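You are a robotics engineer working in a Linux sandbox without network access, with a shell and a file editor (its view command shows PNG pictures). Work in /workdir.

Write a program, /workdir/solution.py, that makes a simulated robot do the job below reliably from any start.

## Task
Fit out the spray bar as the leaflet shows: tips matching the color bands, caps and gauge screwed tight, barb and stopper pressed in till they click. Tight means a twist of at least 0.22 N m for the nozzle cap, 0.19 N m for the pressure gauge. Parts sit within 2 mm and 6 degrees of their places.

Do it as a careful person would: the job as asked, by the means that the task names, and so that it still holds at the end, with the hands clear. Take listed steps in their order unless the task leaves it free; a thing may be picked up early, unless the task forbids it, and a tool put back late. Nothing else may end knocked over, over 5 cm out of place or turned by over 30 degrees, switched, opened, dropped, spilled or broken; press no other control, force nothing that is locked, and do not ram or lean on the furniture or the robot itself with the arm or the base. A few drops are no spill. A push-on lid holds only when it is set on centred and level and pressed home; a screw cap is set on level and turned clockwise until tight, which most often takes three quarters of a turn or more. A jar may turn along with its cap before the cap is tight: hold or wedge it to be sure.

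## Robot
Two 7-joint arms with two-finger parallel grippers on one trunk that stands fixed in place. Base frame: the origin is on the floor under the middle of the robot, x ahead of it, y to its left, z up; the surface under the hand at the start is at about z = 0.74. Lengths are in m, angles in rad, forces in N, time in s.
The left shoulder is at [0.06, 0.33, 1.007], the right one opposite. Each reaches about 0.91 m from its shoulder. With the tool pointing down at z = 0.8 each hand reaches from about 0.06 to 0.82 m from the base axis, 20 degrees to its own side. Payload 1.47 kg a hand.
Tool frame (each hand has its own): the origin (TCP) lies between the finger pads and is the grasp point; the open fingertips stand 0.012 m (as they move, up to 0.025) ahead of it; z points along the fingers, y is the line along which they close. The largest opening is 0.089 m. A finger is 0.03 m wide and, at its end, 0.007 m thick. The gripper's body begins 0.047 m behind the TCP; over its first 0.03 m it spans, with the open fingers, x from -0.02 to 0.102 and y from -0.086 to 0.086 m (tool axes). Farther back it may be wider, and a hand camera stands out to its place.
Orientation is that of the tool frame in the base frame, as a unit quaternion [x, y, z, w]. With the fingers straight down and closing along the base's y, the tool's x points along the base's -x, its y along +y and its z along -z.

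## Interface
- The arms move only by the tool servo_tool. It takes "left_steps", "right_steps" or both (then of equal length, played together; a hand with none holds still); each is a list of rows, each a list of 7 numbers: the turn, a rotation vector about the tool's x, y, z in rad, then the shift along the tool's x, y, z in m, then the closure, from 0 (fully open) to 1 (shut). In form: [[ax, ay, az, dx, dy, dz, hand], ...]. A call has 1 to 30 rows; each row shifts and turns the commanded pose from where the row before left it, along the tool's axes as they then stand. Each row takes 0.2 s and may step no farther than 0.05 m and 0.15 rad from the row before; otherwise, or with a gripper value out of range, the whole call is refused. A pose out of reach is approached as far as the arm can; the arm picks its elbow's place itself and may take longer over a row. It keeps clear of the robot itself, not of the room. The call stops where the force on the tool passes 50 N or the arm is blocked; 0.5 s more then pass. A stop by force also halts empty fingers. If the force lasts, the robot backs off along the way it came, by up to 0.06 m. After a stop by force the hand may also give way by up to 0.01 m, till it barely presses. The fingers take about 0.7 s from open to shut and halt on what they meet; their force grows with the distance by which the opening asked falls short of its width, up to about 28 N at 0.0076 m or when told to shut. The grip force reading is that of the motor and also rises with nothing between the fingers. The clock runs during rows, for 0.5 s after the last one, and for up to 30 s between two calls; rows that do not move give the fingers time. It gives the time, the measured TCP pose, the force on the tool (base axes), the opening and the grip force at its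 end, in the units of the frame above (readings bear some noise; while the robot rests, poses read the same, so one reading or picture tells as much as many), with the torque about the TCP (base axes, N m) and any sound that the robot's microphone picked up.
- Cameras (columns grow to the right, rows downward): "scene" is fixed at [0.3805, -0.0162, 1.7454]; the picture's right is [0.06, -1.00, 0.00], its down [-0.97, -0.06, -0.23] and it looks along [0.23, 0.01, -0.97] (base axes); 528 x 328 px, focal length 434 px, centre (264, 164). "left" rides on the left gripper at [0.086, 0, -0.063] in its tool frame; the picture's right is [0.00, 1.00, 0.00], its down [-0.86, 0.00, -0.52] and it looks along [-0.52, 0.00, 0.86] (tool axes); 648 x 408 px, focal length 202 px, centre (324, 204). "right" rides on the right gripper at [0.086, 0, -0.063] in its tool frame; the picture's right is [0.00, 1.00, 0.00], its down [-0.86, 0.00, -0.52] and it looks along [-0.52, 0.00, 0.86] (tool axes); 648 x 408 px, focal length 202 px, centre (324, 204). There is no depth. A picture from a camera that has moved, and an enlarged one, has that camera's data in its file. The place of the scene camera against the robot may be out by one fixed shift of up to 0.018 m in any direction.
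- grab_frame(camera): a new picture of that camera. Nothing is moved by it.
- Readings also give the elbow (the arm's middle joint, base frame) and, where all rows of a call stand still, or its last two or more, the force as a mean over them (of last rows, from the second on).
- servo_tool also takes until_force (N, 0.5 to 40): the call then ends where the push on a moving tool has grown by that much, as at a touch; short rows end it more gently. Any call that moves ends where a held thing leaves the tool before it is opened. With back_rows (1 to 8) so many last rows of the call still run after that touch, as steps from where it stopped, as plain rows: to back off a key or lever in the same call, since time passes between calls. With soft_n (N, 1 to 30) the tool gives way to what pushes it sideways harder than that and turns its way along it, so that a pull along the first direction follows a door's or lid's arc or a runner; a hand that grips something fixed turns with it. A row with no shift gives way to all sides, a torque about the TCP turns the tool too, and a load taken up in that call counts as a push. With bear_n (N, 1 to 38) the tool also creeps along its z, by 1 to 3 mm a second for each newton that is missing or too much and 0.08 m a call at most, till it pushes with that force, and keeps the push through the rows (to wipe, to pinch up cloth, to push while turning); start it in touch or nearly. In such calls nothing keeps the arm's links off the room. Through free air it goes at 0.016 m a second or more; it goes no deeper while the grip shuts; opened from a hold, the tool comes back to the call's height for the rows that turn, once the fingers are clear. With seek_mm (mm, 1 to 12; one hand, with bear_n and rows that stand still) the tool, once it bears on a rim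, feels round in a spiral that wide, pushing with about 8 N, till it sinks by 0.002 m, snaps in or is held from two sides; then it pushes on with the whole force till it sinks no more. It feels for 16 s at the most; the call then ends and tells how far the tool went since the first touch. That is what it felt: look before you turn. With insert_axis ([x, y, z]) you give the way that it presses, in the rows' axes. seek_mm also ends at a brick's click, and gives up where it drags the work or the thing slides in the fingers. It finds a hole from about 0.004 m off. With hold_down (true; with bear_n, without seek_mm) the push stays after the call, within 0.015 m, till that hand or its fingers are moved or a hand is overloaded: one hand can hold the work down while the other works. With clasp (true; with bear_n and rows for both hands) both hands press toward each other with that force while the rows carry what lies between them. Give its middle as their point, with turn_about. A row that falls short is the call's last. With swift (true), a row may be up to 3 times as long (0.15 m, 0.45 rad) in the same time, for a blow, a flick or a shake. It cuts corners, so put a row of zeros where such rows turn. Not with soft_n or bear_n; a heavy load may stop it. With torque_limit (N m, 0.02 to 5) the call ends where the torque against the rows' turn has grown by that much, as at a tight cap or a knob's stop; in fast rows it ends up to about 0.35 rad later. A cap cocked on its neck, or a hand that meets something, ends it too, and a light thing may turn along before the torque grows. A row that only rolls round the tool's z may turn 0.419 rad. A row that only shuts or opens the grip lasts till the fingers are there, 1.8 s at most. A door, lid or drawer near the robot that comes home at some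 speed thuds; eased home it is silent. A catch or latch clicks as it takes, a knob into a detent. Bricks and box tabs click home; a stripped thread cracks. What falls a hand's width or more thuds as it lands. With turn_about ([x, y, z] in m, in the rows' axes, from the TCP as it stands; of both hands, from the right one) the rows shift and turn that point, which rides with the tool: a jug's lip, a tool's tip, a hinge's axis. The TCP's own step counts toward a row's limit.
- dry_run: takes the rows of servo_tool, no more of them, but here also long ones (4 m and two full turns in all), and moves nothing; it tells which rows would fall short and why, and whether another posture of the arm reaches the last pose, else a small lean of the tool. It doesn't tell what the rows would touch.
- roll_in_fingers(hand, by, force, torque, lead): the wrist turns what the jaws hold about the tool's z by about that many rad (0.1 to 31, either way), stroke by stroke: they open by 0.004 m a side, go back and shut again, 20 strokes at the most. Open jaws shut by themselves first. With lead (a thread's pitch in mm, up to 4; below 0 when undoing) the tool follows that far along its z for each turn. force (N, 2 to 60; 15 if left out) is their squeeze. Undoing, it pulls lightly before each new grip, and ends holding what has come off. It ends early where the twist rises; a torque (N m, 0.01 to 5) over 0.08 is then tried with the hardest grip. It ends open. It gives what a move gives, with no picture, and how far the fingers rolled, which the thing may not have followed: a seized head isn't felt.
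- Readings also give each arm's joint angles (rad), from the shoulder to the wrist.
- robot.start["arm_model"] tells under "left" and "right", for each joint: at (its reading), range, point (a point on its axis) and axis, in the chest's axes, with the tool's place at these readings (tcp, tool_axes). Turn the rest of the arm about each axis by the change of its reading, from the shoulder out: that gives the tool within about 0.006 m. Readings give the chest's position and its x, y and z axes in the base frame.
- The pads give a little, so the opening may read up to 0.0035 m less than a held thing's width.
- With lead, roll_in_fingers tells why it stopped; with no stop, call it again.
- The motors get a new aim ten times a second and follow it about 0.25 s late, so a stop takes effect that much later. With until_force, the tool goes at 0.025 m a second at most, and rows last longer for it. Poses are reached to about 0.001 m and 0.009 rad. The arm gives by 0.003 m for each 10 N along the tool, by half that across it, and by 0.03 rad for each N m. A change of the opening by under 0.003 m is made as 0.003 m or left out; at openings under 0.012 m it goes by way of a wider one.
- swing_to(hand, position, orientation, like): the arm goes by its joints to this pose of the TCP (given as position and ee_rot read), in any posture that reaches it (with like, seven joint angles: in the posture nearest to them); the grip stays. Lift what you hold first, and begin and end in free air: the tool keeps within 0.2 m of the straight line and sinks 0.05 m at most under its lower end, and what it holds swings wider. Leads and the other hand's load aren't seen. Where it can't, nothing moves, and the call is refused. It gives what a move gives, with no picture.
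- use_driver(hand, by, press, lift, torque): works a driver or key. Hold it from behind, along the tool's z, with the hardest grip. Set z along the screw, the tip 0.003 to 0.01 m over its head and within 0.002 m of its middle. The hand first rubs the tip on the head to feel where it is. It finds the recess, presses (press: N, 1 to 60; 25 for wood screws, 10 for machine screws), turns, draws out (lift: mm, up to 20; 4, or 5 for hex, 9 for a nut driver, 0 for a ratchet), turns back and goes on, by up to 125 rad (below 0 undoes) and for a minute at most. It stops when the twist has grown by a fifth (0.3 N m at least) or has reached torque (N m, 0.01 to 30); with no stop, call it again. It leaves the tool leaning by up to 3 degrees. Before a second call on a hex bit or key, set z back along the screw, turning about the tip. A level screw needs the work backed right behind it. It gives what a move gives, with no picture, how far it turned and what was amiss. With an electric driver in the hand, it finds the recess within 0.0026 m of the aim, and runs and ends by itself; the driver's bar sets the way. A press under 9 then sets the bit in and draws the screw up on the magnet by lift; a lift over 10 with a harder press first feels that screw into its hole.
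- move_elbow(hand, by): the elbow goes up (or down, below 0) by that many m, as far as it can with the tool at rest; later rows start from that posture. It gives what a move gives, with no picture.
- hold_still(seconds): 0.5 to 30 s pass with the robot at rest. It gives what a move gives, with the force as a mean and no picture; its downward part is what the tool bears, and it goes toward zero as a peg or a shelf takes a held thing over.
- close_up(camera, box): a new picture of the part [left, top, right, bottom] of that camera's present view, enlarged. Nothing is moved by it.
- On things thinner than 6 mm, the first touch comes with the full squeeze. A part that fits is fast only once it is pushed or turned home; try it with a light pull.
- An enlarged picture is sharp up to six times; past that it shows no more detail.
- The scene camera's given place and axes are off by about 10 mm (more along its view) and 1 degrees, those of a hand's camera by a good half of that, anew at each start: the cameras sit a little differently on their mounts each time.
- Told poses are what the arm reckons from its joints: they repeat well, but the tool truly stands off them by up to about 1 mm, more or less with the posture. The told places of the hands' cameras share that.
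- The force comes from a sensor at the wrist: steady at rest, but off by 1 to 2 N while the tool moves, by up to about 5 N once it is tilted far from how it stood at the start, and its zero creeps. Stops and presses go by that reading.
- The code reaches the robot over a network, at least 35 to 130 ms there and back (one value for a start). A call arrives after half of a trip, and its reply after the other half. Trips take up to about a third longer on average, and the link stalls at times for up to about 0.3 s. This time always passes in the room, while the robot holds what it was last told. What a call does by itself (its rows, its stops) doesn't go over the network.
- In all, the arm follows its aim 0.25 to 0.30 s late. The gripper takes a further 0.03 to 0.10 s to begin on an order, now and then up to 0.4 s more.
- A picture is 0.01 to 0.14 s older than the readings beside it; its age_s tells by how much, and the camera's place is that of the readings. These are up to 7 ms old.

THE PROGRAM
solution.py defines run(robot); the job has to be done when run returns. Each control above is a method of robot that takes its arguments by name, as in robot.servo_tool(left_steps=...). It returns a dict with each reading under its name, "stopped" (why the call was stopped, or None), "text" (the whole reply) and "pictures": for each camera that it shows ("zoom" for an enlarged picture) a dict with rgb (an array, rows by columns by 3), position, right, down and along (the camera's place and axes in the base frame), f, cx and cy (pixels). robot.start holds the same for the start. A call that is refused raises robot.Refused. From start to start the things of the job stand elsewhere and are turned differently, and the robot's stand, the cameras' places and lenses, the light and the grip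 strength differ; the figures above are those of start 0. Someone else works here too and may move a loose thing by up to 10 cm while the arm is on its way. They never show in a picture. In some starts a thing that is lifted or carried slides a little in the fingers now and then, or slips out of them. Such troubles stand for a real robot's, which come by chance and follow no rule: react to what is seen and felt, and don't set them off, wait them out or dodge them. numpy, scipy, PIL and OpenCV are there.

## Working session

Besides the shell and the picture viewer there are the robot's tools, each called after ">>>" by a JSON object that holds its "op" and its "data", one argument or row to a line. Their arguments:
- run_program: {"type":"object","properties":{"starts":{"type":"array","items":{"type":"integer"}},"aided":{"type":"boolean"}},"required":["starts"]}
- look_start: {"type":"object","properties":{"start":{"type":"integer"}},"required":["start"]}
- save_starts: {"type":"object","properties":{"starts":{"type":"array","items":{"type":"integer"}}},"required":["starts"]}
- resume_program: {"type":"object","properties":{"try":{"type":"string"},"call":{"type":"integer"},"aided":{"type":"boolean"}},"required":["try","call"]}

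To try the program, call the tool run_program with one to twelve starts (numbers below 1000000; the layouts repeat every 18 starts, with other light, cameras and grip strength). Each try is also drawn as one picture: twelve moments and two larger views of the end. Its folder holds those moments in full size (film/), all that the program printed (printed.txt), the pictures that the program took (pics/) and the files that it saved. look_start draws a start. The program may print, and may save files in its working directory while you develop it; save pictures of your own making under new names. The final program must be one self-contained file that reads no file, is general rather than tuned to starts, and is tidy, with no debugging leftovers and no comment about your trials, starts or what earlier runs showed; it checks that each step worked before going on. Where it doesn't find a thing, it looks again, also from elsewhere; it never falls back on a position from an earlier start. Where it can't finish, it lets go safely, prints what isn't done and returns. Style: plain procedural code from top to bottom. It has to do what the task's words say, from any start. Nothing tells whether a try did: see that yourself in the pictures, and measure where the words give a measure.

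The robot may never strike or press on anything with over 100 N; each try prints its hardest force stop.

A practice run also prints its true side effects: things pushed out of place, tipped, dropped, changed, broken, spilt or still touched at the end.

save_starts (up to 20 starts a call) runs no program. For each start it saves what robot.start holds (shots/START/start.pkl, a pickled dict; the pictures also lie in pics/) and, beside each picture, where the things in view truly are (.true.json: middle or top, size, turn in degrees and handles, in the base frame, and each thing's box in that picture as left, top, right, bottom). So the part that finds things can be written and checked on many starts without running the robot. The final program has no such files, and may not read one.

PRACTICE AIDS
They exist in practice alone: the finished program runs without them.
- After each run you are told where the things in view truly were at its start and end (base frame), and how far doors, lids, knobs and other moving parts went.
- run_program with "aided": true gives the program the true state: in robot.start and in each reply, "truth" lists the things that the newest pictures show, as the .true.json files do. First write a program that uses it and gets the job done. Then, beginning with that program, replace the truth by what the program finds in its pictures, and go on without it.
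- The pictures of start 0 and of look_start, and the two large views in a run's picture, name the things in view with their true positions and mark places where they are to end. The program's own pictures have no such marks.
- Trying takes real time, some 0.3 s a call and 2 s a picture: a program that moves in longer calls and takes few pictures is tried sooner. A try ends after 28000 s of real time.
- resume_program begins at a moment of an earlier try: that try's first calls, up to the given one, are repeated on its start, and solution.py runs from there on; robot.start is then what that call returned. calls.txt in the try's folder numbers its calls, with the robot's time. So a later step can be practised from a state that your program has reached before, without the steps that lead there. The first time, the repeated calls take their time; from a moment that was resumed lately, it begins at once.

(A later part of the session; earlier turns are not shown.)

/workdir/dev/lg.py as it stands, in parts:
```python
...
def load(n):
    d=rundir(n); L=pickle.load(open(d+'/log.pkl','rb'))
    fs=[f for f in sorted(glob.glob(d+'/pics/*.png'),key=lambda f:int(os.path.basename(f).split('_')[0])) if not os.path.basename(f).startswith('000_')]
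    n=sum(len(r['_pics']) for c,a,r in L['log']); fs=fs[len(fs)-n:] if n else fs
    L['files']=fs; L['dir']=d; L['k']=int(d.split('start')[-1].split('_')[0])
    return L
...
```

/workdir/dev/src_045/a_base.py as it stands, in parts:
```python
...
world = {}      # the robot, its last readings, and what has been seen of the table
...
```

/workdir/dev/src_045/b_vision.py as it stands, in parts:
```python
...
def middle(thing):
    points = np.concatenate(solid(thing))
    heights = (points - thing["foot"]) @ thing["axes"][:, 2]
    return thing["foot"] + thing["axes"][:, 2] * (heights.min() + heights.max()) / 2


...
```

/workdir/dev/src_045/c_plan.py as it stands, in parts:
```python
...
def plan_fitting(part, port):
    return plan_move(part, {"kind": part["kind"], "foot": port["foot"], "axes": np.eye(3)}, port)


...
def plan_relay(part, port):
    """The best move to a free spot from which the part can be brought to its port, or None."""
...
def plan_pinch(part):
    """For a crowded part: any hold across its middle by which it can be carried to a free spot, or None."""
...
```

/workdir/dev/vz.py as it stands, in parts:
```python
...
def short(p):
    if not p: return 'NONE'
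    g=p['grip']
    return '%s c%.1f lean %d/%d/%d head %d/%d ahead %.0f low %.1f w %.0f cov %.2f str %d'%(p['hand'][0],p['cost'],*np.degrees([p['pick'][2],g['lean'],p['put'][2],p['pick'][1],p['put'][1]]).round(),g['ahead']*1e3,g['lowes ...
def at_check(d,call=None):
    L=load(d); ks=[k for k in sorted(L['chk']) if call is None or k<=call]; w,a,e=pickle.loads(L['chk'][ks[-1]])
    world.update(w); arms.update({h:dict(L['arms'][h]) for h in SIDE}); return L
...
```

>>> {"op": "run_program", "data": {
  "starts": [106,112,113,114,115,116]
}}

```text
start 106: the program ran to its end; ended at 1539 s after 1047 calls; force stops 0; side effects: none; picture: runs/045_start106/film.png
truly, at the start (base frame, m): tip strainer middle [0.525, 0.132, 0.753], turned -14.0 degrees; tip gasket middle [0.64, 0.22, 0.757], turned -90.0 degrees; green spray tip middle [0.623, -0.326, 0.75], turned -102.0 degrees; tip strainer middle [0.685, 0.309, 0.753], turned 158.0 degrees; tip gasket middle [0.64, 0.17, 0.757], turned -90.0 degrees; yellow spray tip middle [0.77, 0.18, 0.75], turned 150.0 degrees; tip strainer middle [0.436, 0.134, 0.753], turned 77.0 degrees; tip gasket middle [0.64, 0.12, 0.757], turned -90.0 degrees; blue spray tip middle [0.676, -0.127, 0.75], turned 174.0 degrees; tip strainer middle [0.715, -0.055, 0.753], turned 5.0 degrees; tip gasket middle [0.64, 0.07, 0.757], turned -90.0 degrees; red spray tip middle [0.697, 0.063, 0.75], turned -134.0 degrees; nozzle cap middle [0.633, -0.04, 0.749], turned -170.0 degrees; nozzle cap middle [0.607, -0.112, 0.749], turned -162.0 degrees; nozzle cap middle [0.504, -0.173, 0.749], turned -135.0 degrees; nozzle cap middle [0.57, -0.179, 0.749], turned -67.0 degrees
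truly, at the end (base frame, m): tip strainer middle [0.75, -0.16, 0.799], turned -51.0 degrees; tip gasket middle [0.75, -0.01, 0.815], turned -111.0 degrees; green spray tip middle [0.75, -0.01, 0.827], turned -126.0 degrees; tip strainer middle [0.75, -0.01, 0.799], turned 124.0 degrees; tip gasket middle [0.75, -0.085, 0.815], turned -102.0 degrees; yellow spray tip middle [0.75, -0.085, 0.827], turned 75.0 degrees; tip strainer middle [0.75, -0.085, 0.8], turned 55.0 degrees; tip gasket middle [0.75, -0.16, 0.815], turned -119.0 degrees; blue spray tip middle [0.75, -0.16, 0.827], turned 163.0 degrees; tip strainer middle [0.75, -0.235, 0.8], turned 1.0 degrees; tip gasket middle [0.75, -0.235, 0.815], turned -108.0 degrees; red spray tip middle [0.75, -0.235, 0.827], turned -136.0 degrees; nozzle cap middle [0.75, -0.085, 0.816], turned -179.0 degrees; nozzle cap middle [0.75, -0.01, 0.816], turned -147.0 degrees; nozzle cap middle [0.75, -0.16, 0.816], turned -58.0 degrees; nozzle cap middle [0.75, -0.235, 0.816], turned -16.0 degrees
All parts are fitted.

start 112: the program ran to its end; ended at 1452 s after 994 calls; force stops 0; side effects: none; picture: runs/045_start112/film.png
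truly, at the start (base frame, m): tip strainer middle [0.728, 0.3, 0.753], turned 90.0 degrees; tip gasket middle [0.64, 0.27, 0.757], turned -90.0 degrees; green spray tip middle [0.699, 0.12, 0.75], turned 131.0 degrees; tip strainer middle [0.696, -0.008, 0.753], turned 94.0 degrees; tip gasket middle [0.64, 0.22, 0.757], turned -90.0 degrees; yellow spray tip middle [0.696, 0.226, 0.75], turned -102.0 degrees; tip strainer middle [0.423, 0.302, 0.753], turned 77.0 degrees; tip gasket middle [0.64, 0.17, 0.757], turned -90.0 degrees; blue spray tip middle [0.658, -0.095, 0.75], turned -37.0 degrees; tip strainer middle [0.575, 0.044, 0.753], turned 90.0 degrees; tip gasket middle [0.64, 0.12, 0.757], turned -90.0 degrees; red spray tip middle [0.677, 0.059, 0.75], turned 92.0 degrees; nozzle cap middle [0.429, 0.053, 0.749], turned -101.0 degrees; nozzle cap middle [0.516, 0.005, 0.749], turned 83.0 degrees; nozzle cap middle [0.49, -0.313, 0.749], turned -86.0 degrees; nozzle cap middle [0.605, -0.082, 0.749], turned 45.0 degrees
truly, at the end (base frame, m): tip strainer middle [0.75, -0.035, 0.8], turned 52.0 degrees; tip gasket middle [0.75, 0.04, 0.815], turned -98.0 degrees; green spray tip middle [0.75, 0.04, 0.827], turned 109.0 degrees; tip gasket middle [0.75, -0.035, 0.815], turned -111.0 degrees; yellow spray tip middle [0.75, -0.035, 0.827], turned -123.0 degrees; tip strainer middle [0.75, 0.04, 0.8], turned 45.0 degrees; tip gasket middle [0.749, -0.11, 0.815], turned -104.0 degrees; blue spray tip middle [0.75, -0.11, 0.827], turned -31.0 degrees; tip strainer middle [0.75, -0.11, 0.8], turned 74.0 degrees; tip gasket middle [0.75, -0.185, 0.815], turned -120.0 degrees; red spray tip middle [0.75, -0.185, 0.827], turned 71.0 degrees; nozzle cap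 middle [0.75, 0.04, 0.816], turned -62.0 degrees; nozzle cap middle [0.75, -0.035, 0.816], turned 32.0 degrees; nozzle cap middle [0.75, -0.185, 0.816], turned 173.0 degrees; nozzle cap middle [0.75, -0.11, 0.816], turned 38.0 degrees; hose barb middle [0.75, 0.185, 0.817], turned -95.0 degrees
All parts are fitted.

start 113: the program ran to its end; ended at 1473 s after 987 calls; force stops 0; side effects: none; picture: runs/045_start113/film.png
truly, at the start (base frame, m): tip strainer middle [0.668, 0.366, 0.753], turned 147.0 degrees; tip gasket middle [0.59, 0.27, 0.757], turned -90.0 degrees; green spray tip middle [0.582, -0.401, 0.75], turned -69.0 degrees; tip strainer middle [0.728, 0.152, 0.753], turned 110.0 degrees; yellow spray tip middle [0.415, 0.085, 0.75], turned 106.0 degrees; tip strainer middle [0.441, 0.013, 0.753], turned -180.0 degrees; tip gasket middle [0.587, 0.153, 0.748], turned -91.0 degrees; blue spray tip middle [0.628, 0.048, 0.75], turned 49.0 degrees; tip strainer middle [0.49, -0.215, 0.753], turned 66.0 degrees; tip gasket middle [0.59, 0.12, 0.757], turned -90.0 degrees; red spray tip middle [0.557, -0.076, 0.75], turned -49.0 degrees; nozzle cap middle [0.574, -0.023, 0.749], turned -113.0 degrees; nozzle cap middle [0.704, -0.312, 0.749], turned -140.0 degrees; nozzle cap middle [0.497, -0.111, 0.749], turned 109.0 degrees; nozzle cap middle [0.502, -0.05, 0.749], turned 109.0 degrees; hose barb middle [0.4, -0.053, 0.752], turned 41.0 degrees
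truly, at the end (base frame, m): tip strainer middle [0.7, 0.04, 0.8], turned 122.0 degrees; tip gasket middle [0.7, 0.04, 0.815], turned -119.0 degrees; green spray tip middle [0.7, 0.04, 0.827], turned 29.0 degrees; yellow spray tip middle [0.7, -0.035, 0.827], turned 122.0 degrees; tip strainer middle [0.7, -0.035, 0.8], turned 122.0 degrees; tip gasket middle [0.7, -0.185, 0.815], turned -166.0 degrees; blue spray tip middle [0.7, -0.11, 0.827], turned 38.0 degrees; tip strainer middle [0.7, -0.11, 0.799], turned 84.0 degrees; tip gasket middle [0.7, -0.11, 0.815], turned -110.0 degrees; red spray tip middle [0.7, -0.185, 0.827], turned -113.0 degrees; nozzle cap middle [0.7, 0.04, 0.816], turned -113.0 degrees; nozzle cap middle [0.7, -0.185, 0.816], turned -50.0 degrees; nozzle cap middle [0.7, -0.11, 0.816], turned 127.0 degrees; nozzle cap middle [0.7, -0.035, 0.816], turned 117.0 degrees; hose barb middle [0.7, 0.185, 0.817], turned -171.0 degrees; flush stopper middle [0.7, -0.25, 0.804], turned -37.0 degrees
All parts are fitted.

start 114: the program ran to its end; ended at 1576 s after 1029 calls; force stops 0; side effects: none; picture: runs/045_start114/film.png
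truly, at the start (base frame, m): tip strainer middle [0.523, 0.065, 0.753], turned 131.0 degrees; tip gasket middle [0.589, 0.333, 0.753], turned -102.0 degrees; green spray tip middle [0.631, -0.056, 0.75], turned -106.0 degrees; tip strainer middle [0.554, 0.308, 0.753], turned -178.0 degrees; tip gasket middle [0.595, 0.285, 0.748], turned -95.0 degrees; yellow spray tip middle [0.612, -0.127, 0.75], turned 89.0 degrees; tip strainer middle [0.523, 0.112, 0.753], turned 152.0 degrees; tip gasket middle [0.591, 0.237, 0.748], turned -78.0 degrees; blue spray tip middle [0.444, 0.042, 0.75], turned 9.0 degrees; tip strainer middle [0.416, 0.283, 0.753], turned 115.0 degrees; tip gasket middle [0.59, 0.17, 0.757], turned -90.0 degrees; red spray tip middle [0.568, 0.06, 0.75], turned 177.0 degrees; nozzle cap middle [0.75, 0.246, 0.749], turned 131.0 degrees; nozzle cap middle [0.446, 0.204, 0.749], turned -132.0 degrees; nozzle cap middle [0.553, -0.011, 0.749], turned 100.0 degrees; nozzle cap middle [0.456, -0.379, 0.749], turned -47.0 degrees
truly, at the end (base frame, m): tip strainer middle [0.7, -0.135, 0.8], turned 110.0 degrees; tip gasket middle [0.701, 0.09, 0.815], turned 148.0 degrees; green spray tip middle [0.7, 0.09, 0.827], turned -98.0 degrees; tip strainer middle [0.7, 0.09, 0.8], turned 89.0 degrees; tip gasket middle [0.7, 0.014, 0.815], turned 163.0 degrees; yellow spray tip middle [0.7, 0.015, 0.827], turned 96.0 degrees; tip strainer middle [0.7, -0.06, 0.8], turned 139.0 degrees; tip gasket middle [0.7, -0.135, 0.815], turned 159.0 degrees; blue spray tip middle [0.7, -0.06, 0.827], turned 99.0 degrees; tip strainer middle [0.7, 0.015, 0.8], turned 92.0 degrees; tip gasket middle [0.7, -0.06, 0.815], turned -64.0 degrees; red spray tip middle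 [0.7, -0.135, 0.827], turned 161.0 degrees; nozzle cap middle [0.7, 0.09, 0.816], turned 101.0 degrees; nozzle cap middle [0.7, 0.015, 0.816], turned -153.0 degrees; nozzle cap middle [0.7, -0.06, 0.816], turned 92.0 degrees; nozzle cap middle [0.7, -0.135, 0.816], turned -28.0 degrees
All parts are fitted.

start 115: the program ran to its end; ended at 1751 s after 1193 calls; force stops 0; side effects: none; picture: runs/045_start115/film.png
truly, at the start (base frame, m): tip strainer middle [0.381, 0.036, 0.753], turned 125.0 degrees; tip gasket middle [0.596, 0.333, 0.753], turned -75.0 degrees; green spray tip middle [0.46, -0.103, 0.75], turned -15.0 degrees; tip strainer middle [0.586, 0.395, 0.753], turned 31.0 degrees; tip gasket middle [0.59, 0.27, 0.757], turned -90.0 degrees; yellow spray tip middle [0.562, 0.107, 0.75], turned 58.0 degrees; tip strainer middle [0.369, -0.012, 0.753], turned -134.0 degrees; tip gasket middle [0.59, 0.22, 0.757], turned -90.0 degrees; blue spray tip middle [0.608, 0.091, 0.75], turned 65.0 degrees; tip strainer middle [0.45, 0.37, 0.753], turned -83.0 degrees; tip gasket middle [0.59, 0.17, 0.757], turned -90.0 degrees; red spray tip middle [0.589, -0.046, 0.75], turned 106.0 degrees; nozzle cap middle [0.666, 0.249, 0.749], turned -136.0 degrees; nozzle cap middle [0.531, -0.004, 0.749], turned -172.0 degrees; nozzle cap middle [0.626, -0.291, 0.749], turned -164.0 degrees; nozzle cap middle [0.648, -0.024, 0.749], turned -46.0 degrees
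truly, at the end (base frame, m): tip strainer middle [0.7, 0.015, 0.8], turned -169.0 degrees; tip gasket middle [0.7, 0.09, 0.815], turned -180.0 degrees; green spray tip middle [0.7, 0.09, 0.827], turned 15.0 degrees; tip strainer middle [0.7, -0.135, 0.8], turned -37.0 degrees; tip gasket middle [0.7, 0.015, 0.815], turned -115.0 degrees; yellow spray tip middle [0.7, 0.015, 0.827], turned 97.0 degrees; tip strainer middle [0.7, -0.06, 0.8], turned -60.0 degrees; tip gasket middle [0.7, -0.06, 0.815], turned -123.0 degrees; blue spray tip middle [0.7, -0.06, 0.827], turned 53.0 degrees; tip strainer middle [0.7, 0.09, 0.8], turned -116.0 degrees; tip gasket middle [0.7, -0.135, 0.815], turned -113.0 degrees; red spray tip middle [0.7, -0.135, 0.827], turned 104.0 degrees; nozzle cap middle [0.7, 0.09, 0.816], turned -147.0 degrees; nozzle cap middle [0.7, 0.015, 0.816], turned -164.0 degrees; nozzle cap middle [0.7, -0.135, 0.816], turned -116.0 degrees; nozzle cap middle [0.7, -0.06, 0.816], turned -76.0 degrees
 130 83 the left arm stopped on its way: stopped in row 23 (left hand): the held t
1206 862 the gauge is not where it was seen [0.4, -0.2, 0.8]
All parts are fitted.

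start 116: the program ran to its end; ended at 2105 s after 1184 calls; force stops 0; side effects: none; picture: runs/045_start116/film.png
truly, at the start (base frame, m): tip strainer middle [0.47, 0.239, 0.753], turned 96.0 degrees; tip gasket middle [0.64, 0.27, 0.757], turned -90.0 degrees; green spray tip middle [0.472, 0.113, 0.75], turned 144.0 degrees; tip strainer middle [0.665, -0.031, 0.753], turned -53.0 degrees; tip gasket middle [0.64, 0.22, 0.757], turned -90.0 degrees; yellow spray tip middle [0.512, 0.059, 0.75], turned -19.0 degrees; tip strainer middle [0.797, -0.01, 0.753], turned 180.0 degrees; tip gasket middle [0.64, 0.17, 0.757], turned -90.0 degrees; blue spray tip middle [0.621, -0.093, 0.75], turned 109.0 degrees; tip strainer middle [0.705, -0.128, 0.753], turned -31.0 degrees; tip gasket middle [0.64, 0.12, 0.757], turned -90.0 degrees; red spray tip middle [0.385, 0.096, 0.75], turned 26.0 degrees; nozzle cap middle [0.689, 0.04, 0.749], turned -127.0 degrees; nozzle cap middle [0.716, -0.019, 0.749], turned 95.0 degrees; nozzle cap middle [0.644, -0.265, 0.749], turned -51.0 degrees; nozzle cap middle [0.627, 0.028, 0.749], turned -59.0 degrees
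truly, at the end (base frame, m): tip strainer middle [0.75, 0.04, 0.8], turned 78.0 degrees; tip gasket middle [0.75, 0.04, 0.815], turned -162.0 degrees; green spray tip middle [0.75, 0.04, 0.827], turned 124.0 degrees; tip strainer middle [0.75, -0.035, 0.8], turned -63.0 degrees; tip gasket middle [0.75, -0.035, 0.815], turned -130.0 degrees; yellow spray tip middle [0.75, -0.035, 0.827], turned -44.0 degrees; tip strainer middle [0.75, -0.185, 0.8], turned 137.0 degrees; tip gasket middle [0.75, -0.11, 0.815], turned -135.0 degrees; blue spray tip middle [0.75, -0.11, 0.827], turned 102.0 degrees; tip gasket middle [0.75, -0.185, 0.815], turned -138.0 degrees; red spray tip middle [0.75, -0.185, 0.827], turned 34.0 degrees; nozzle cap middle [0.75, 0.04, 0.816], turned -129.0 degrees; nozzle cap middle [0.75, -0.185, 0.816], turned 104.0 degrees; nozzle cap middle [0.75, -0.11, 0.816], turned -44.0 degrees; nozzle cap middle [0.75, -0.035, 0.816], turned -79.0 degrees; hose barb middle [0.75, 0.185, 0.817], turned 160.0 degrees
All parts are fitted.
```

```bash
cd /workdir; for r in runs/045_*; do echo $r; grep -h "TABLE" $r/notes.txt; grep -h " lay " $r/notes.txt | awk '{printf "%s ", $4}'; echo; grep -h "TROUBLE" $r/notes.txt | cut -c1-160; grep -c "snap" $r/notes.txt; grep -h " turn .* True" $r/notes.txt | awk '{printf "%s ", $4}'; echo; done
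```

```text
runs/045_start106
  75 53 TABLE right True 1.88 [520.0, -70.0]
 101 63 TABLE left True 0.69 [520.0, -70.0]
1.17 -0.22 0.98 0.88 
4
362.2 364.47 366.69 360.96 362.96 371.41 1069.9 1073.18 1076.67 
runs/045_start112
  76 53 TABLE right True 0.28 [440.0, -60.0]
 102 63 TABLE left True 0.38 [440.0, -60.0]
0.05 -0.04 0.18 0.18 
4
359.39 363.76 359.15 363.93 1067.36 
runs/045_start113
  76 53 TABLE right True 0.38 [510.0, 30.0]
 100 63 TABLE left True 1.39 [510.0, 30.0]
-0.02 -0.12 -0.33 -0.11 
4
367.8 375.95 378.17 369.51 365.56 380.46 1058.23 
runs/045_start114
  81 53 TABLE right True 0.29 [460.0, -50.0]
 106 63 TABLE left True 0.58 [460.0, -50.0]
-1.08 -1.04 -0.43 -0.94 
4
374.46 363.61 369.96 363.99 372.57 1081.15 
runs/045_start115
  78 53 TABLE right True 0.09 [490.0, 70.0]
 101 63 TABLE left True 0.67 [490.0, 70.0]
-0.01 -0.03 0.08 -0.02 
 130 83 TROUBLE the left arm stopped on its way: stopped in row 23 (left hand): the held thing left the tool; the commanded pose is now the measured one [0.7, 0
1206 862 TROUBLE the gauge is not where it was seen [0.4, -0.2, 0.8]
4
359.63 360.6 362.88 362.1 1116.05 
runs/045_start116
  78 53 TABLE right True 1.08 [530.0, -30.0]
 103 63 TABLE left True -0.62 [530.0, -30.0]
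-0.24 0.09 0.08 0.08 
 395 203 TROUBLE none strainer [0.8, 0.0, 0.8]
 562 257 TROUBLE none strainer [0.8, 0.0, 0.8]
1605 882 TROUBLE none gauge None
4
365.11 383.1 385.64 369.35 375.47 395.72 373.28 1060.08 1063.24 
```

```bash
cd /workdir; sed -n 1,400p runs/045_start116/notes.txt | awk '$2>=150 && $2<=330' | cut -c1-220; ls runs/045_start116 runs/045_start116/film; cat dev/vz.py | head -60
```

```text
 222 152 shut 18.4 27.8 [-0.9, 0.9, 1.5]
 227 158 held strainer [0.7, 0.1] 0.8 slid [0.5, 0.1, -2.4] -4.41 0.96 18.4
 227 159 port nozzle [0.6, -0.2] 0.91
 238 164 feed [0.0, 0.0] False 16.62 3.43 [0.4, 0.4] [-0.8, 0.7, 1.3]
 244 171 sits strainer [0.0, -0.7, 0.6] 0.96
 250 177 close [('strainer', 0.76)]
 288 184 close [('yellow tip', 0.88)]
 327 191 close []
 361 197 close []
 395 203 close []
 395 203 TROUBLE none strainer [0.8, 0.0, 0.8]
 480 240 close [('strainer', 0.78)]
 519 247 close [('yellow tip', 0.89)]
 562 257 close []
 562 257 TROUBLE none strainer [0.8, 0.0, 0.8]
 651 296 close [('strainer', 0.77)]
 651 296 PLAN strainer [797.8, -9.8] 0  right 7.77 [50.0, 30.0, 10.0, 30.0] 22.5 2.0 0.22
 685 301 hover strainer [-0.4, -0.8, 0.0] 0.94
 693 305 down False [-0.5, -0.7, -0.7] [-0.6, 1.3, 0.3]
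 695 307 shut 18.4 27.9 [-0.2, 1.7, 0.2]
 703 313 held strainer [0.4, 0.2] 0.92 slid [1.1, 0.0, -1.1] -3.1 0.97 18.4
 703 314 port nozzle [2.0, 0.9] 0.93
 711 318 feed [0.0, 0.0] True 11.41 12.07 [0.0, 0.2] [-1.9, 1.6, 1.9]
 713 319 bear 8.0 {} 2.1 [0.3, 0.0, 0.2] [-4.8, 1.2, 8.7] 18.4  
 715 320 bear 2.0 {'soft_n': 3.0} 1.7 [-0.4, -0.1, 0.2] [-1.4, 2.0, 1.8] 18.4  
 715 320 sought 11.21 12.27 [-0.2, 0.2]
 733 321 bear 8.0 {'seek_mm': 4} 18.1 [-0.9, -1.0, -12.3] [1.6, 6.0, 8.0] 18.4  
 735 322 bear 2.0 {'soft_n': 3.0} 1.7 [-1.3, -1.0, -12.3] [1.2, 5.3, 2.8] 18.4  
 735 322 sought 23.52 -0.03 [-1.1, -0.7]
 741 329 sits strainer [-1.4, -0.7, 1.3] 0.98
runs/045_start116:
calls.txt
film
film.png
log.pkl
notes.txt
pics
printed.txt
solution.py

runs/045_start116/film:
00_0s.png
01_48s.png
02_89s.png
03_150s.png
04_216s.png
05_449s.png
06_681s.png
07_1024s.png
08_1196s.png
09_1473s.png
10_1723s.png
11_2105s.png
import sys; sys.path.insert(0,'/workdir/dev')
from lg import *; from mont import mont
import time
for _f in ('a_base','b_vision'): exec(open('/workdir/dev/src/%s.py'%_f).read())
def draw(v,things,im=None,col=(0,255,255),txt=True):
    im=bgr(v) if im is None else im
    for t in things:
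        P,n=outline_of(v,t)
        for p in project(v,P): cv2.circle(im,(int(p[0]*16-8),int(p[1]*16-8)),8,col,-1,cv2.LINE_AA,4)
        if txt and len(P):
            p=project(v,P).max(0); cv2.putText(im,'%s %.2f'%(t['kind'][:5],t.get('match',0)),(int(p[0])-20,int(p[1])+8),0,0.38,(255,255,255),1,cv2.LINE_AA)
    return im
def survey_views(d):
    L=load(d)
    for h in SIDE:
        arms[h]=dict(L['arms'][h]); 
        own=[view(L,i) for i,v in [(i,v) for i,v in enumerate(L['views']) if v['f']<400 and 'calibrate' not in v['stack']][:6] if v['hand']==h]
        arms[h]['table']=np.median(np.concatenate([chroma(v['rgb']).reshape(-1,2) for v in own]),0)
    return L,[view(L,i) for i,v in enumerate(L['views']) if v['f']<400 and 'calibrate' not in v['stack']][:7]
exec(open('/workdir/dev/src/c_plan.py').read())
def setup(d):
    L,vs=survey_views(d); world['racks']=[]; world['at work']='left'
    world['leaflet']=find_leaflet(vs[:6]); world['racks']=find_racks(vs[:6]); world['bar'],world['ports']=find_ports(vs,*find_stands(vs[:6]))
    world['parts']=find_parts(vs)
    return L,vs
def short(p):
    if not p: return 'NONE'
    g=p['grip']
    return '%s c%.1f lean %d/%d/%d head %d/%d ahead %.0f low %.1f w %.0f cov %.2f str %d'%(p['hand'][0],p['cost'],*np.degrees([p['pick'][2],g['lean'],p['put'][2],p['pick'][1],p['put'][1]]).round(),g['ahead']*1e3,g['lowest']*1e3,g['width']*1e3,g['cover'],round(np.degrees(p['stroke'][0]-p['stroke'][1])))
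def at_check(d,call=None):
    L=load(d); ks=[k for k in sorted(L['chk']) if call is None or k<=call]; w,a,e=pickle.loads(L['chk'][ks[-1]])
    world.update(w); arms.update({h:dict(L['arms'][h]) for h in SIDE}); return L
def crop(v,pt,mm,size,im=None):
    im=bgr(v) if im is None else im; c=project(v,np.array(pt)); s=size/(2*mm*pixels_per_mm(v,np.array(pt)))
    return cv2.warpAffine(im,np.array([[s,0,size/2-s*(c[0]-.5)],[0,s,size/2-s*(c[1]-.5)]]),(size,size),flags=cv2.INTER_CUBIC)
def sheet(ims,cols,f='/workdir/v/a.png'):
    ims=[im if im.ndim==3 else cv2.cvtColor(im,cv2.COLOR_GRAY2BGR) for im in ims]; ims+= [ims[0]*0]*(-len(ims)%cols)
    cv2.imwrite(f,np.vstack([np.hstack(ims[i:i+cols]) for i in range(0,len(ims),cols)]))
def grey(a,lo,hi): return (np.clip((a-lo)/(hi-lo),0,1)*255).astype(np.uint8)
```

View /workdir/runs/045_start116/film.png

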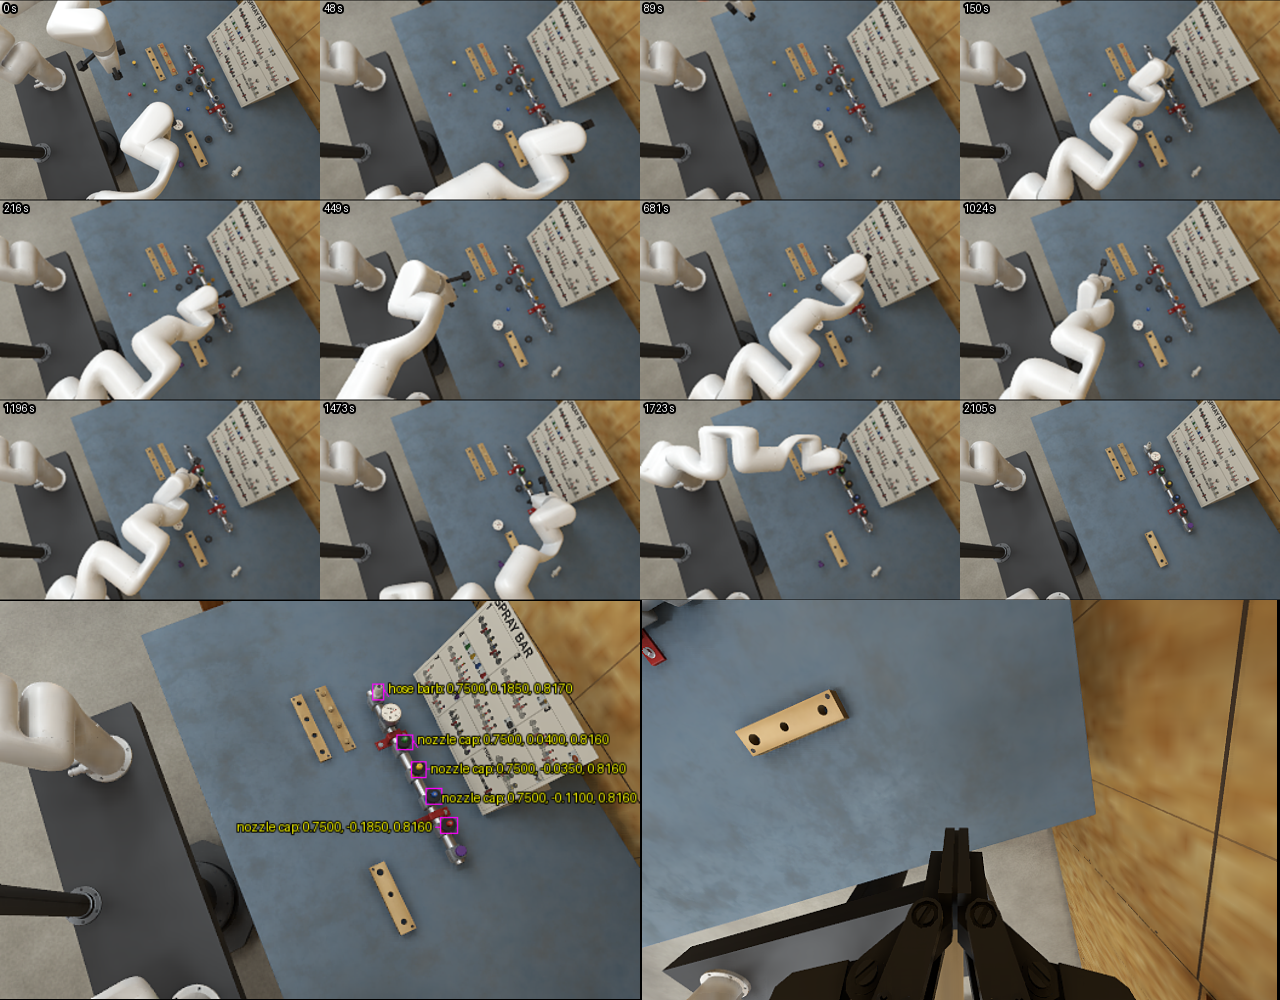

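```bash
cd /workdir; for s in 8 26 44 62 80 98 116; do for r in runs/*_start$s; do [ -f $r/notes.txt ] && { echo $r; grep -h "PLAN strainer\|none" $r/notes.txt | cut -c1-140; }; done; done; grep -h "none" runs/0{30,31,36,39,44,45}_*/notes.txt | cut -c1-100; grep -l "none" runs/0{30,31,36,39,44,45}_*/notes.txt
```

```text
runs/019_start8
  58 34 PLAN strainer [796.8, -11.4]  right 3.64 [10.0, 25.0, 10.0, 25.0] 20.5 4.0
runs/022_start8
  67 38 PLAN strainer [797.7, -10.2] 0  right 5.6 [10.0, 25.0, 10.0, 25.0] 22.5 2.0 0.85
runs/023_start44
  60 34 PLAN strainer [468.7, 238.0] 0  right 0.15 [50.0, 30.0, 30.0, 30.0] 21.5 0.0 1.0
  99 58 PLAN strainer [663.0, -31.8] 0  right 0.16 [30.0, 30.0, 20.0, 30.0] 21.5 0.0 1.0
 144 88 PLAN strainer [703.6, -128.3] 0  right 0.98 [0.0, 30.0, 20.0, 30.0] 18.5 -6.0 1.0
 183 114 PLAN strainer [795.6, -10.4] 0  right 5.19 [10.0, 25.0, 10.0, 25.0] 20.5 4.0 0.97
runs/030_start62
  74 55 PLAN strainer [469.5, 239.7] 0  right 0.15 [50.0, 30.0, 30.0, 30.0] 21.5 0.0 1.0
 119 91 PLAN strainer [664.5, -30.7] 0  right 0.16 [30.0, 30.0, 20.0, 30.0] 21.5 0.0 1.0
 160 125 PLAN strainer [705.0, -127.6] 0  right 1.32 [0.0, 15.0, 20.0, 15.0] 19.5 -4.0 1.0
 204 160 PLAN strainer [797.0, -9.3] 0  right 7.74 [50.0, 30.0, 10.0, 30.0] 22.5 2.0 0.22
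runs/036_start80
  79 55 PLAN strainer [469.4, 238.3] 0  right 0.15 [50.0, 30.0, 30.0, 30.0] 21.5 0.0 1.0
 128 93 PLAN strainer [664.0, -31.8] 0  right 0.16 [30.0, 30.0, 20.0, 30.0] 21.5 0.0 1.0
 168 125 PLAN strainer [704.2, -128.8] 0  right 1.27 [0.0, 30.0, 20.0, 30.0] 19.5 -4.0 1.0
 245 165 TROUBLE none strainer [0.8, 0.0, 0.8]
 339 206 PLAN strainer [796.7, -10.2] 0  right 6.15 [40.0, 30.0, 10.0, 30.0] 23.5 0.0 0.48
runs/037_start80
1504 10 TROUBLE none barb None
1559 44 TROUBLE none barb None
1614 78 TROUBLE none barb None
1668 111 TROUBLE none barb None
runs/038_start80
1503 10 TROUBLE none barb None
runs/039_start98
  72 55 PLAN strainer [470.2, 239.1] 0  right 0.15 [50.0, 30.0, 30.0, 30.0] 21.5 0.0 1.0
 119 93 PLAN strainer [664.7, -31.8] 0  right 0.16 [30.0, 30.0, 20.0, 30.0] 21.5 0.0 1.0
 188 143 PLAN strainer [705.5, -126.8] 0  left 1.77 [-20.0, 55.0, -30.0, 55.0] 21.5 -10.0 1.0
 242 183 PLAN strainer [797.6, -8.3] 0  right 6.71 [40.0, 30.0, 20.0, 30.0] 23.5 0.0 0.48
 327 225 PLAN strainer [673.9, -95.1] 83 relay right 5.7 [-80.8, 7.0, 35.0, 7.0] 1.5 -20.0 1.0
 368 249 PLAN strainer [530.6, -30.2] 83 relay right 3.42 [34.4, -18.0, 40.0, 65.0] 13.5 -18.0 1.0
 406 275 PLAN strainer [440.3, 0.0] 0  right 0.74 [-30.0, 30.0, 10.0, 30.0] 21.5 0.0 1.0
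runs/045_start116
 120 74 PLAN strainer [470.7, 239.0] 0  right 0.15 [50.0, 30.0, 30.0, 30.0] 21.5 0.0 1.0
 166 108 PLAN strainer [664.4, -32.2] 0  right 0.16 [30.0, 30.0, 20.0, 30.0] 21.5 0.0 1.0
 206 141 PLAN strainer [705.4, -128.6] 0  right 1.32 [0.0, 15.0, 20.0, 15.0] 19.5 -4.0 1.0
 395 203 TROUBLE none strainer [0.8, 0.0, 0.8]
 562 257 TROUBLE none strainer [0.8, 0.0, 0.8]
 651 296 PLAN strainer [797.8, -9.8] 0  right 7.77 [50.0, 30.0, 10.0, 30.0] 22.5 2.0 0.22
1605 882 TROUBLE none gauge None
 760 573 TROUBLE none cap None
1044 765 TROUBLE none cap None
1097 796 TROUBLE none cap None
1144 826 TROUBLE none cap None
1197 856 TROUBLE none cap None
 500 392 TROUBLE none gasket [0.7, 0.0, 0.7]
 575 432 TROUBLE none gasket [0.7, 0.0, 0.7]
 644 471 TROUBLE none gasket [0.7, 0.0, 0.7]
 726 512 TROUBLE none gasket [0.7, 0.0, 0.7]
1062 758 TROUBLE none gauge None
1135 806 TROUBLE none gauge None
1203 853 TROUBLE none gauge None
1278 901 TROUBLE none gauge None
1808 1248 TROUBLE none gauge None
1515 1035 TROUBLE none gauge None
1584 1079 TROUBLE none gauge None
1639 1116 TROUBLE none gauge None
1703 1154 TROUBLE none gauge None
 245 165 TROUBLE none strainer [0.8, 0.0, 0.8]
 414 290 TROUBLE none strainer None
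 478 334 TROUBLE none strainer None
 551 381 TROUBLE none strainer None
 627 429 TROUBLE none strainer None
1082 747 TROUBLE none gauge None
 395 203 TROUBLE none strainer [0.8, 0.0, 0.8]
 562 257 TROUBLE none strainer [0.8, 0.0, 0.8]
1605 882 TROUBLE none gauge None
runs/030_start52/notes.txt
runs/030_start58/notes.txt
runs/030_start63/notes.txt
runs/031_start64/notes.txt
runs/031_start66/notes.txt
runs/036_start80/notes.txt
runs/039_start91/notes.txt
runs/039_start92/notes.txt
runs/045_start116/notes.txt
```

```bash
cd /workdir; awk '$2>=860 && $2<=935' runs/045_start116/notes.txt | cut -c1-200; echo; awk '$2>=850 && $2<=930' runs/045_start115/notes.txt | cut -c1-200
```

```text
1580 865 turn 299.69 -0.7 9.01 [-6.2, 1.2, 8.9] 0.04 False 
1593 872 pull [31.4, 40.0]
1594 873 turn 373.28 -0.3 8.63 [-4.4, 0.2, 3.6] 0.29 True 
1605 882 close [('barb', 0.77)]
1605 882 TROUBLE none gauge None
1666 920 close [('gauge', 0.8)]
1666 920 PLAN gauge [536.1, -147.5] 0  left 0.19 [-50.0, 30.0, -20.0, 30.0] 16.5 0.0 1.0
1670 925 hover gauge [-0.7, -0.2, 0.0] 0.91
1675 927 down False [0.2, -0.3, 0.5] [0.7, -1.9, -0.3]
1678 930 shut 49.7 27.8 [0.8, -1.8, 0.0]

1202 857 close [('gauge', 0.81)]
1202 857 PLAN gauge [460.6, -244.9] 0  left 0.21 [-60.0, 30.0, -10.0, 30.0] 16.5 0.0 1.0
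1206 862 hover gauge [1.5, -1.0, 0.0] 0.0
1206 862 TROUBLE the gauge is not where it was seen [0.4, -0.2, 0.8]
1218 871 sits gauge [1.2, -1.6, 0.5] 0.0
1274 909 close [('gauge', 0.51)]
1274 909 PLAN gauge [430.9, -156.9] 180 relay left 7.05 [-50.0, 55.0, 35.0, -35.0] 18.5 8.0 0.91
1301 918 hover gauge [-2.6, 2.3, 0.0] 0.78
1307 921 down False [0.2, 0.8, -0.3] [0.4, -1.2, -1.1]
1309 923 shut 49.7 28.0 [0.3, -1.2, -1.3]
1322 929 set [0.3, -0.4, 0.8] [-0.3, 0.2, -0.2]
```

```bash
cd /workdir; awk '$2>=929 && $2<=1050' runs/045_start115/notes.txt | cut -c1-170 | grep -v " turn \| pull "; cat dev/pics.py; cat dev/lg.py; python3 - <<'E'
import pickle
L=pickle.load(open('/workdir/runs/045_start115/log.pkl','rb'))
for i,v in enumerate(L['views']):
    if 850<=v['call']<=1000: print(i,v['n'],v['call'],v['stack'][:3])
E
```

```text
1322 929 set [0.3, -0.4, 0.8] [-0.3, 0.2, -0.2]
1331 937 close [('gauge', 0.56)]
1331 937 PLAN gauge [539.9, -1.8] 90  left 4.03 [-144.3, -35.0, -10.0, 55.0] 16.5 -6.0 1.0
1342 942 hover gauge [-0.3, 1.5, 0.0] 0.57
1349 945 down False [0.3, 0.1, -0.7] [1.3, -0.8, 0.4]
1352 947 shut 49.1 27.9 [1.2, -0.4, 0.4]
1363 954 held gauge [1.5, -0.1] 0.47 slid [-3.1, 0.0, -3.3] 5.53 0.57 49.1
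1363 955 port gauge port [-0.3, -1.0] 0.96
1370 958 feed [0.0, 0.0] True 7.82 8.39 [0.5, 0.0] [1.3, -1.9, -0.4]
1516 1028 gate [-45.8, 54.1] [-1.1, 1.1, 1.4, 2.0, -1.1, 0.3, 0.0]
1527 1037 close [('barb', 0.65)]
1527 1037 PLAN barb [726.7, -313.2] 97 relay right 4.57 [159.3, -32.0, 30.0, 65.0] 28.44 -20.0 1.0
1546 1043 hover barb [0.1, 0.0, 0.0] 0.85
1554 1047 down False [-0.2, -0.3, 0.6] [-1.9, 0.9, 0.1]
1556 1049 shut 17.5 28.1 [-1.9, 1.2, 0.3]
exec(open('/workdir/dev/vz.py').read())
L=load(sys.argv[1] if '/' in sys.argv[1] else int(sys.argv[1])); cols,sc=int(sys.argv[2]),float(sys.argv[3]); ims=[]
for i,v in enumerate(L['views']):
    if any((str(v['call'])==s) or (s in v['stack'][:2]) or ('-' in s and int(s.split('-')[0])<=v['call']<=int(s.split('-')[1])) for s in sys.argv[4:]):
        im=bgr(view(L,i)); cv2.putText(im,'%d %s'%(v['call'],v['stack'][1]),(4,22),0,0.7,(0,255,255),2); ims.append(im)
mont(ims,'/workdir/v/a.png',cols,sc)
import pickle,glob,cv2,numpy as np,json,os,sys
def rundir(n):
    return sorted(glob.glob('/workdir/runs/%03d_*'%n))[0] if isinstance(n,int) else n
def load(n):
    d=rundir(n); L=pickle.load(open(d+'/log.pkl','rb'))
    fs=[f for f in sorted(glob.glob(d+'/pics/*.png'),key=lambda f:int(os.path.basename(f).split('_')[0])) if not os.path.basename(f).startswith('000_')]
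    n=sum(len(r['_pics']) for c,a,r in L['log']); fs=fs[len(fs)-n:] if n else fs
    L['files']=fs; L['dir']=d; L['k']=int(d.split('start')[-1].split('_')[0])
    return L
def view(L,i):
    v=dict(L['views'][i]); v['rgb']=cv2.imread(L['files'][v['n']])[...,::-1].astype(np.float32); return v
def bgr(v): return np.ascontiguousarray(np.clip(v['rgb'],0,255)[...,::-1].astype('u1'))
def truth(k):
    T={}
    for c in ('scene','left','right'):
        t=json.load(open('/workdir/shots/%d/pics/000_%s.true.json'%(k%18,c)))
        for e in (t if isinstance(t,list) else t['things']):
            p=e['centre']; T[(e['name'],tuple(p))]=e
    return list(T.values())
109 109 854 ['view_of', 'look_down', 'look_closely']
110 110 857 ['view_of', 'look_down', 'look_closely']
111 111 862 ['view_of', 'grasp', 'pick_up']
112 112 871 ['view_of', 'look_into', 'recover']
113 113 875 ['view_of', 'look_down', 'look_again']
114 114 879 ['view_of', 'look_down', 'survey']
115 115 883 ['view_of', 'look_down', 'survey']
116 116 890 ['view_of', 'look_down', 'survey']
117 117 894 ['view_of', 'look_down', 'survey']
118 118 898 ['view_of', 'look_down', 'survey']
119 119 902 ['view_of', 'look_down', 'survey']
120 120 906 ['view_of', 'look_down', 'look_closely']
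121 121 909 ['view_of', 'look_down', 'look_closely']
122 122 918 ['view_of', 'grasp', 'pick_up']
123 123 934 ['view_of', 'look_down', 'look_closely']
124 124 937 ['view_of', 'look_down', 'look_closely']
125 125 942 ['view_of', 'grasp', 'pick_up']
126 126 954 ['view_of', 'see_held', 'present']
127 127 955 ['view_of', 'present', 'bring']
```

```bash
cd /workdir; python3 dev/pics.py runs/045_start115 3 0.66 857 862 909 918 937 954
```

```text
(no output)
```

View /workdir/v/a.png

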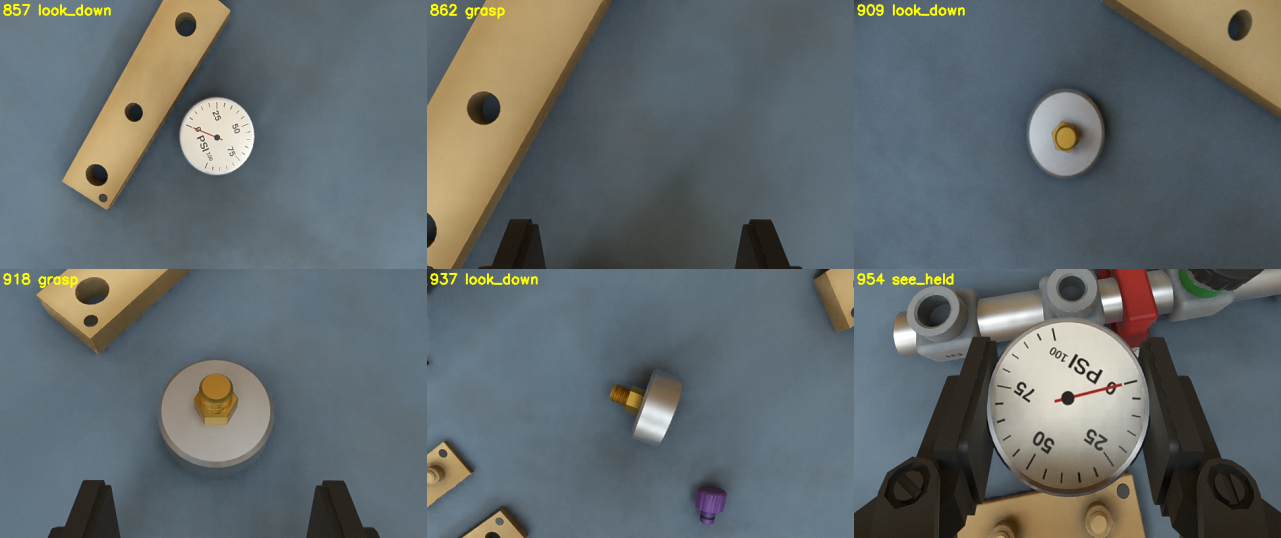

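```bash
cd /workdir; python3 dev/pics.py runs/045_start116 3 0.66 174 177 191 296 301 313; cat > /tmp/t1.py <<'E'
exec(open('/workdir/dev/vz.py').read())
for d,c in (('runs/045_start116',175),('runs/036_start80',160),('runs/039_start98',180),('runs/030_start62',156)):
    L=at_check('/workdir/'+d,c)
    p=[p for p in world['parts'] if p['kind']=='strainer']
    print(d,[(np.round(middle(q)*1e3,1)) for q in p], 'bar',np.round(world['bar']['foot']*1e3,1), np.degrees(np.arctan2(world['bar']['axes'][1,0],world['bar']['axes'][0,0])))
    print('leaflet', [np.round(s[:,0].min()*1e3) for s in world['leaflet']], np.round(world['leaflet'][0][:len(world['leaflet'][0])//2,:2]*1e3).tolist())
    part=max(p,key=lambda q:q['foot'][0]); port=[q for q in world['ports'][2:6] if not q['holds']][0]
    t=time.time(); print(short(plan_fitting(part,port)),time.time()-t)
    t=time.time(); print(short(plan_relay(part,port)),time.time()-t)
    t=time.time(); pl=plan_pinch(part); print(pl and (pl['cost'],pl['hand'],np.degrees(pl['pick'][1:])),time.time()-t)
E
python3 /tmp/t1.py
```

```text
runs/045_start116 [array([796.7,  -9.3, 753.2]), array([ 758.5, -194.9,  747.8]), array([ 759.7, -248.2,  747.8])] bar [751.4 -36.  740. ] -0.5
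leaflet [np.float64(870.0), np.float64(884.0), np.float64(898.0), np.float64(912.0), np.float64(926.0), np.float64(940.0), np.float64(954.0)] [[912.0, 222.0], [904.0, 224.0], [892.0, 224.0], [890.0, 212.0], [884.0, 122.0], [870.0, -150.0], [870.0, -192.0], [874.0, -194.0], [898.0, -196.0], [910.0, -196.0], [912.0, -180.0]]
r c7.7 lean 30/30/30 head 50/10 ahead 2 low 22.5 w 18 cov 0.22 str 120 2.4080727100372314
NONE 45.698153495788574
None 2.5733823776245117
runs/036_start80 [array([796. , -10.1, 753.2])] bar [749.9 -34.8 740. ] 0.0
leaflet [np.float64(866.0), np.float64(880.0), np.float64(894.0), np.float64(908.0), np.float64(922.0), np.float64(936.0), np.float64(950.0)] [[922.0, -56.0], [920.0, 246.0], [916.0, 246.0], [890.0, 224.0], [888.0, 200.0], [872.0, -40.0], [866.0, -164.0], [866.0, -192.0], [868.0, -194.0], [882.0, -196.0], [922.0, -196.0]]
r c5.8 lean 25/25/25 head 10/10 ahead 4 low 20.5 w 18 cov 0.99 str 120 2.1596524715423584
r c6.4 lean 25/25/25 head 10/30 ahead 4 low 20.5 w 18 cov 0.99 str 120 15.631812810897827
None 2.50420880317688
runs/039_start98 [array([674.2, -93.5, 747.8]), array([797.8, -10.6, 753.2]), array([ 764.5, -248.9,  747.8])] bar [751.  -33.4 740. ] 0.0
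leaflet [np.float64(868.0), np.float64(882.0), np.float64(896.0), np.float64(910.0), np.float64(924.0), np.float64(938.0), np.float64(952.0)] [[918.0, -12.0], [916.0, 226.0], [890.0, 226.0], [888.0, 200.0], [886.0, 166.0], [884.0, 132.0], [882.0, 98.0], [880.0, 60.0], [870.0, -130.0], [868.0, -170.0], [868.0, -192.0], [870.0, -194.0], [892.0, -196.0], [910.0, -196.0], [912.0, -194.0], [914.0, -180.0], [916.0, -150.0], [918.0, -36.0]]
NONE 2.0421552658081055
NONE 42.60366773605347
None 2.448739767074585
runs/030_start62 [array([524.3,  51.8, 753.2]), array([797.1,  -9.3, 753.2])] bar [750.2 -34.9 740. ] 0.0
leaflet [np.float64(868.0), np.float64(882.0), np.float64(896.0), np.float64(910.0), np.float64(924.0), np.float64(938.0), np.float64(952.0)] [[912.0, 224.0], [890.0, 224.0], [888.0, 214.0], [884.0, 142.0], [880.0, 70.0], [868.0, -158.0], [868.0, -192.0], [876.0, -194.0], [910.0, -194.0], [912.0, -54.0]]
NONE 1.9725706577301025
NONE 42.15289115905762
None 2.432720899581909
```

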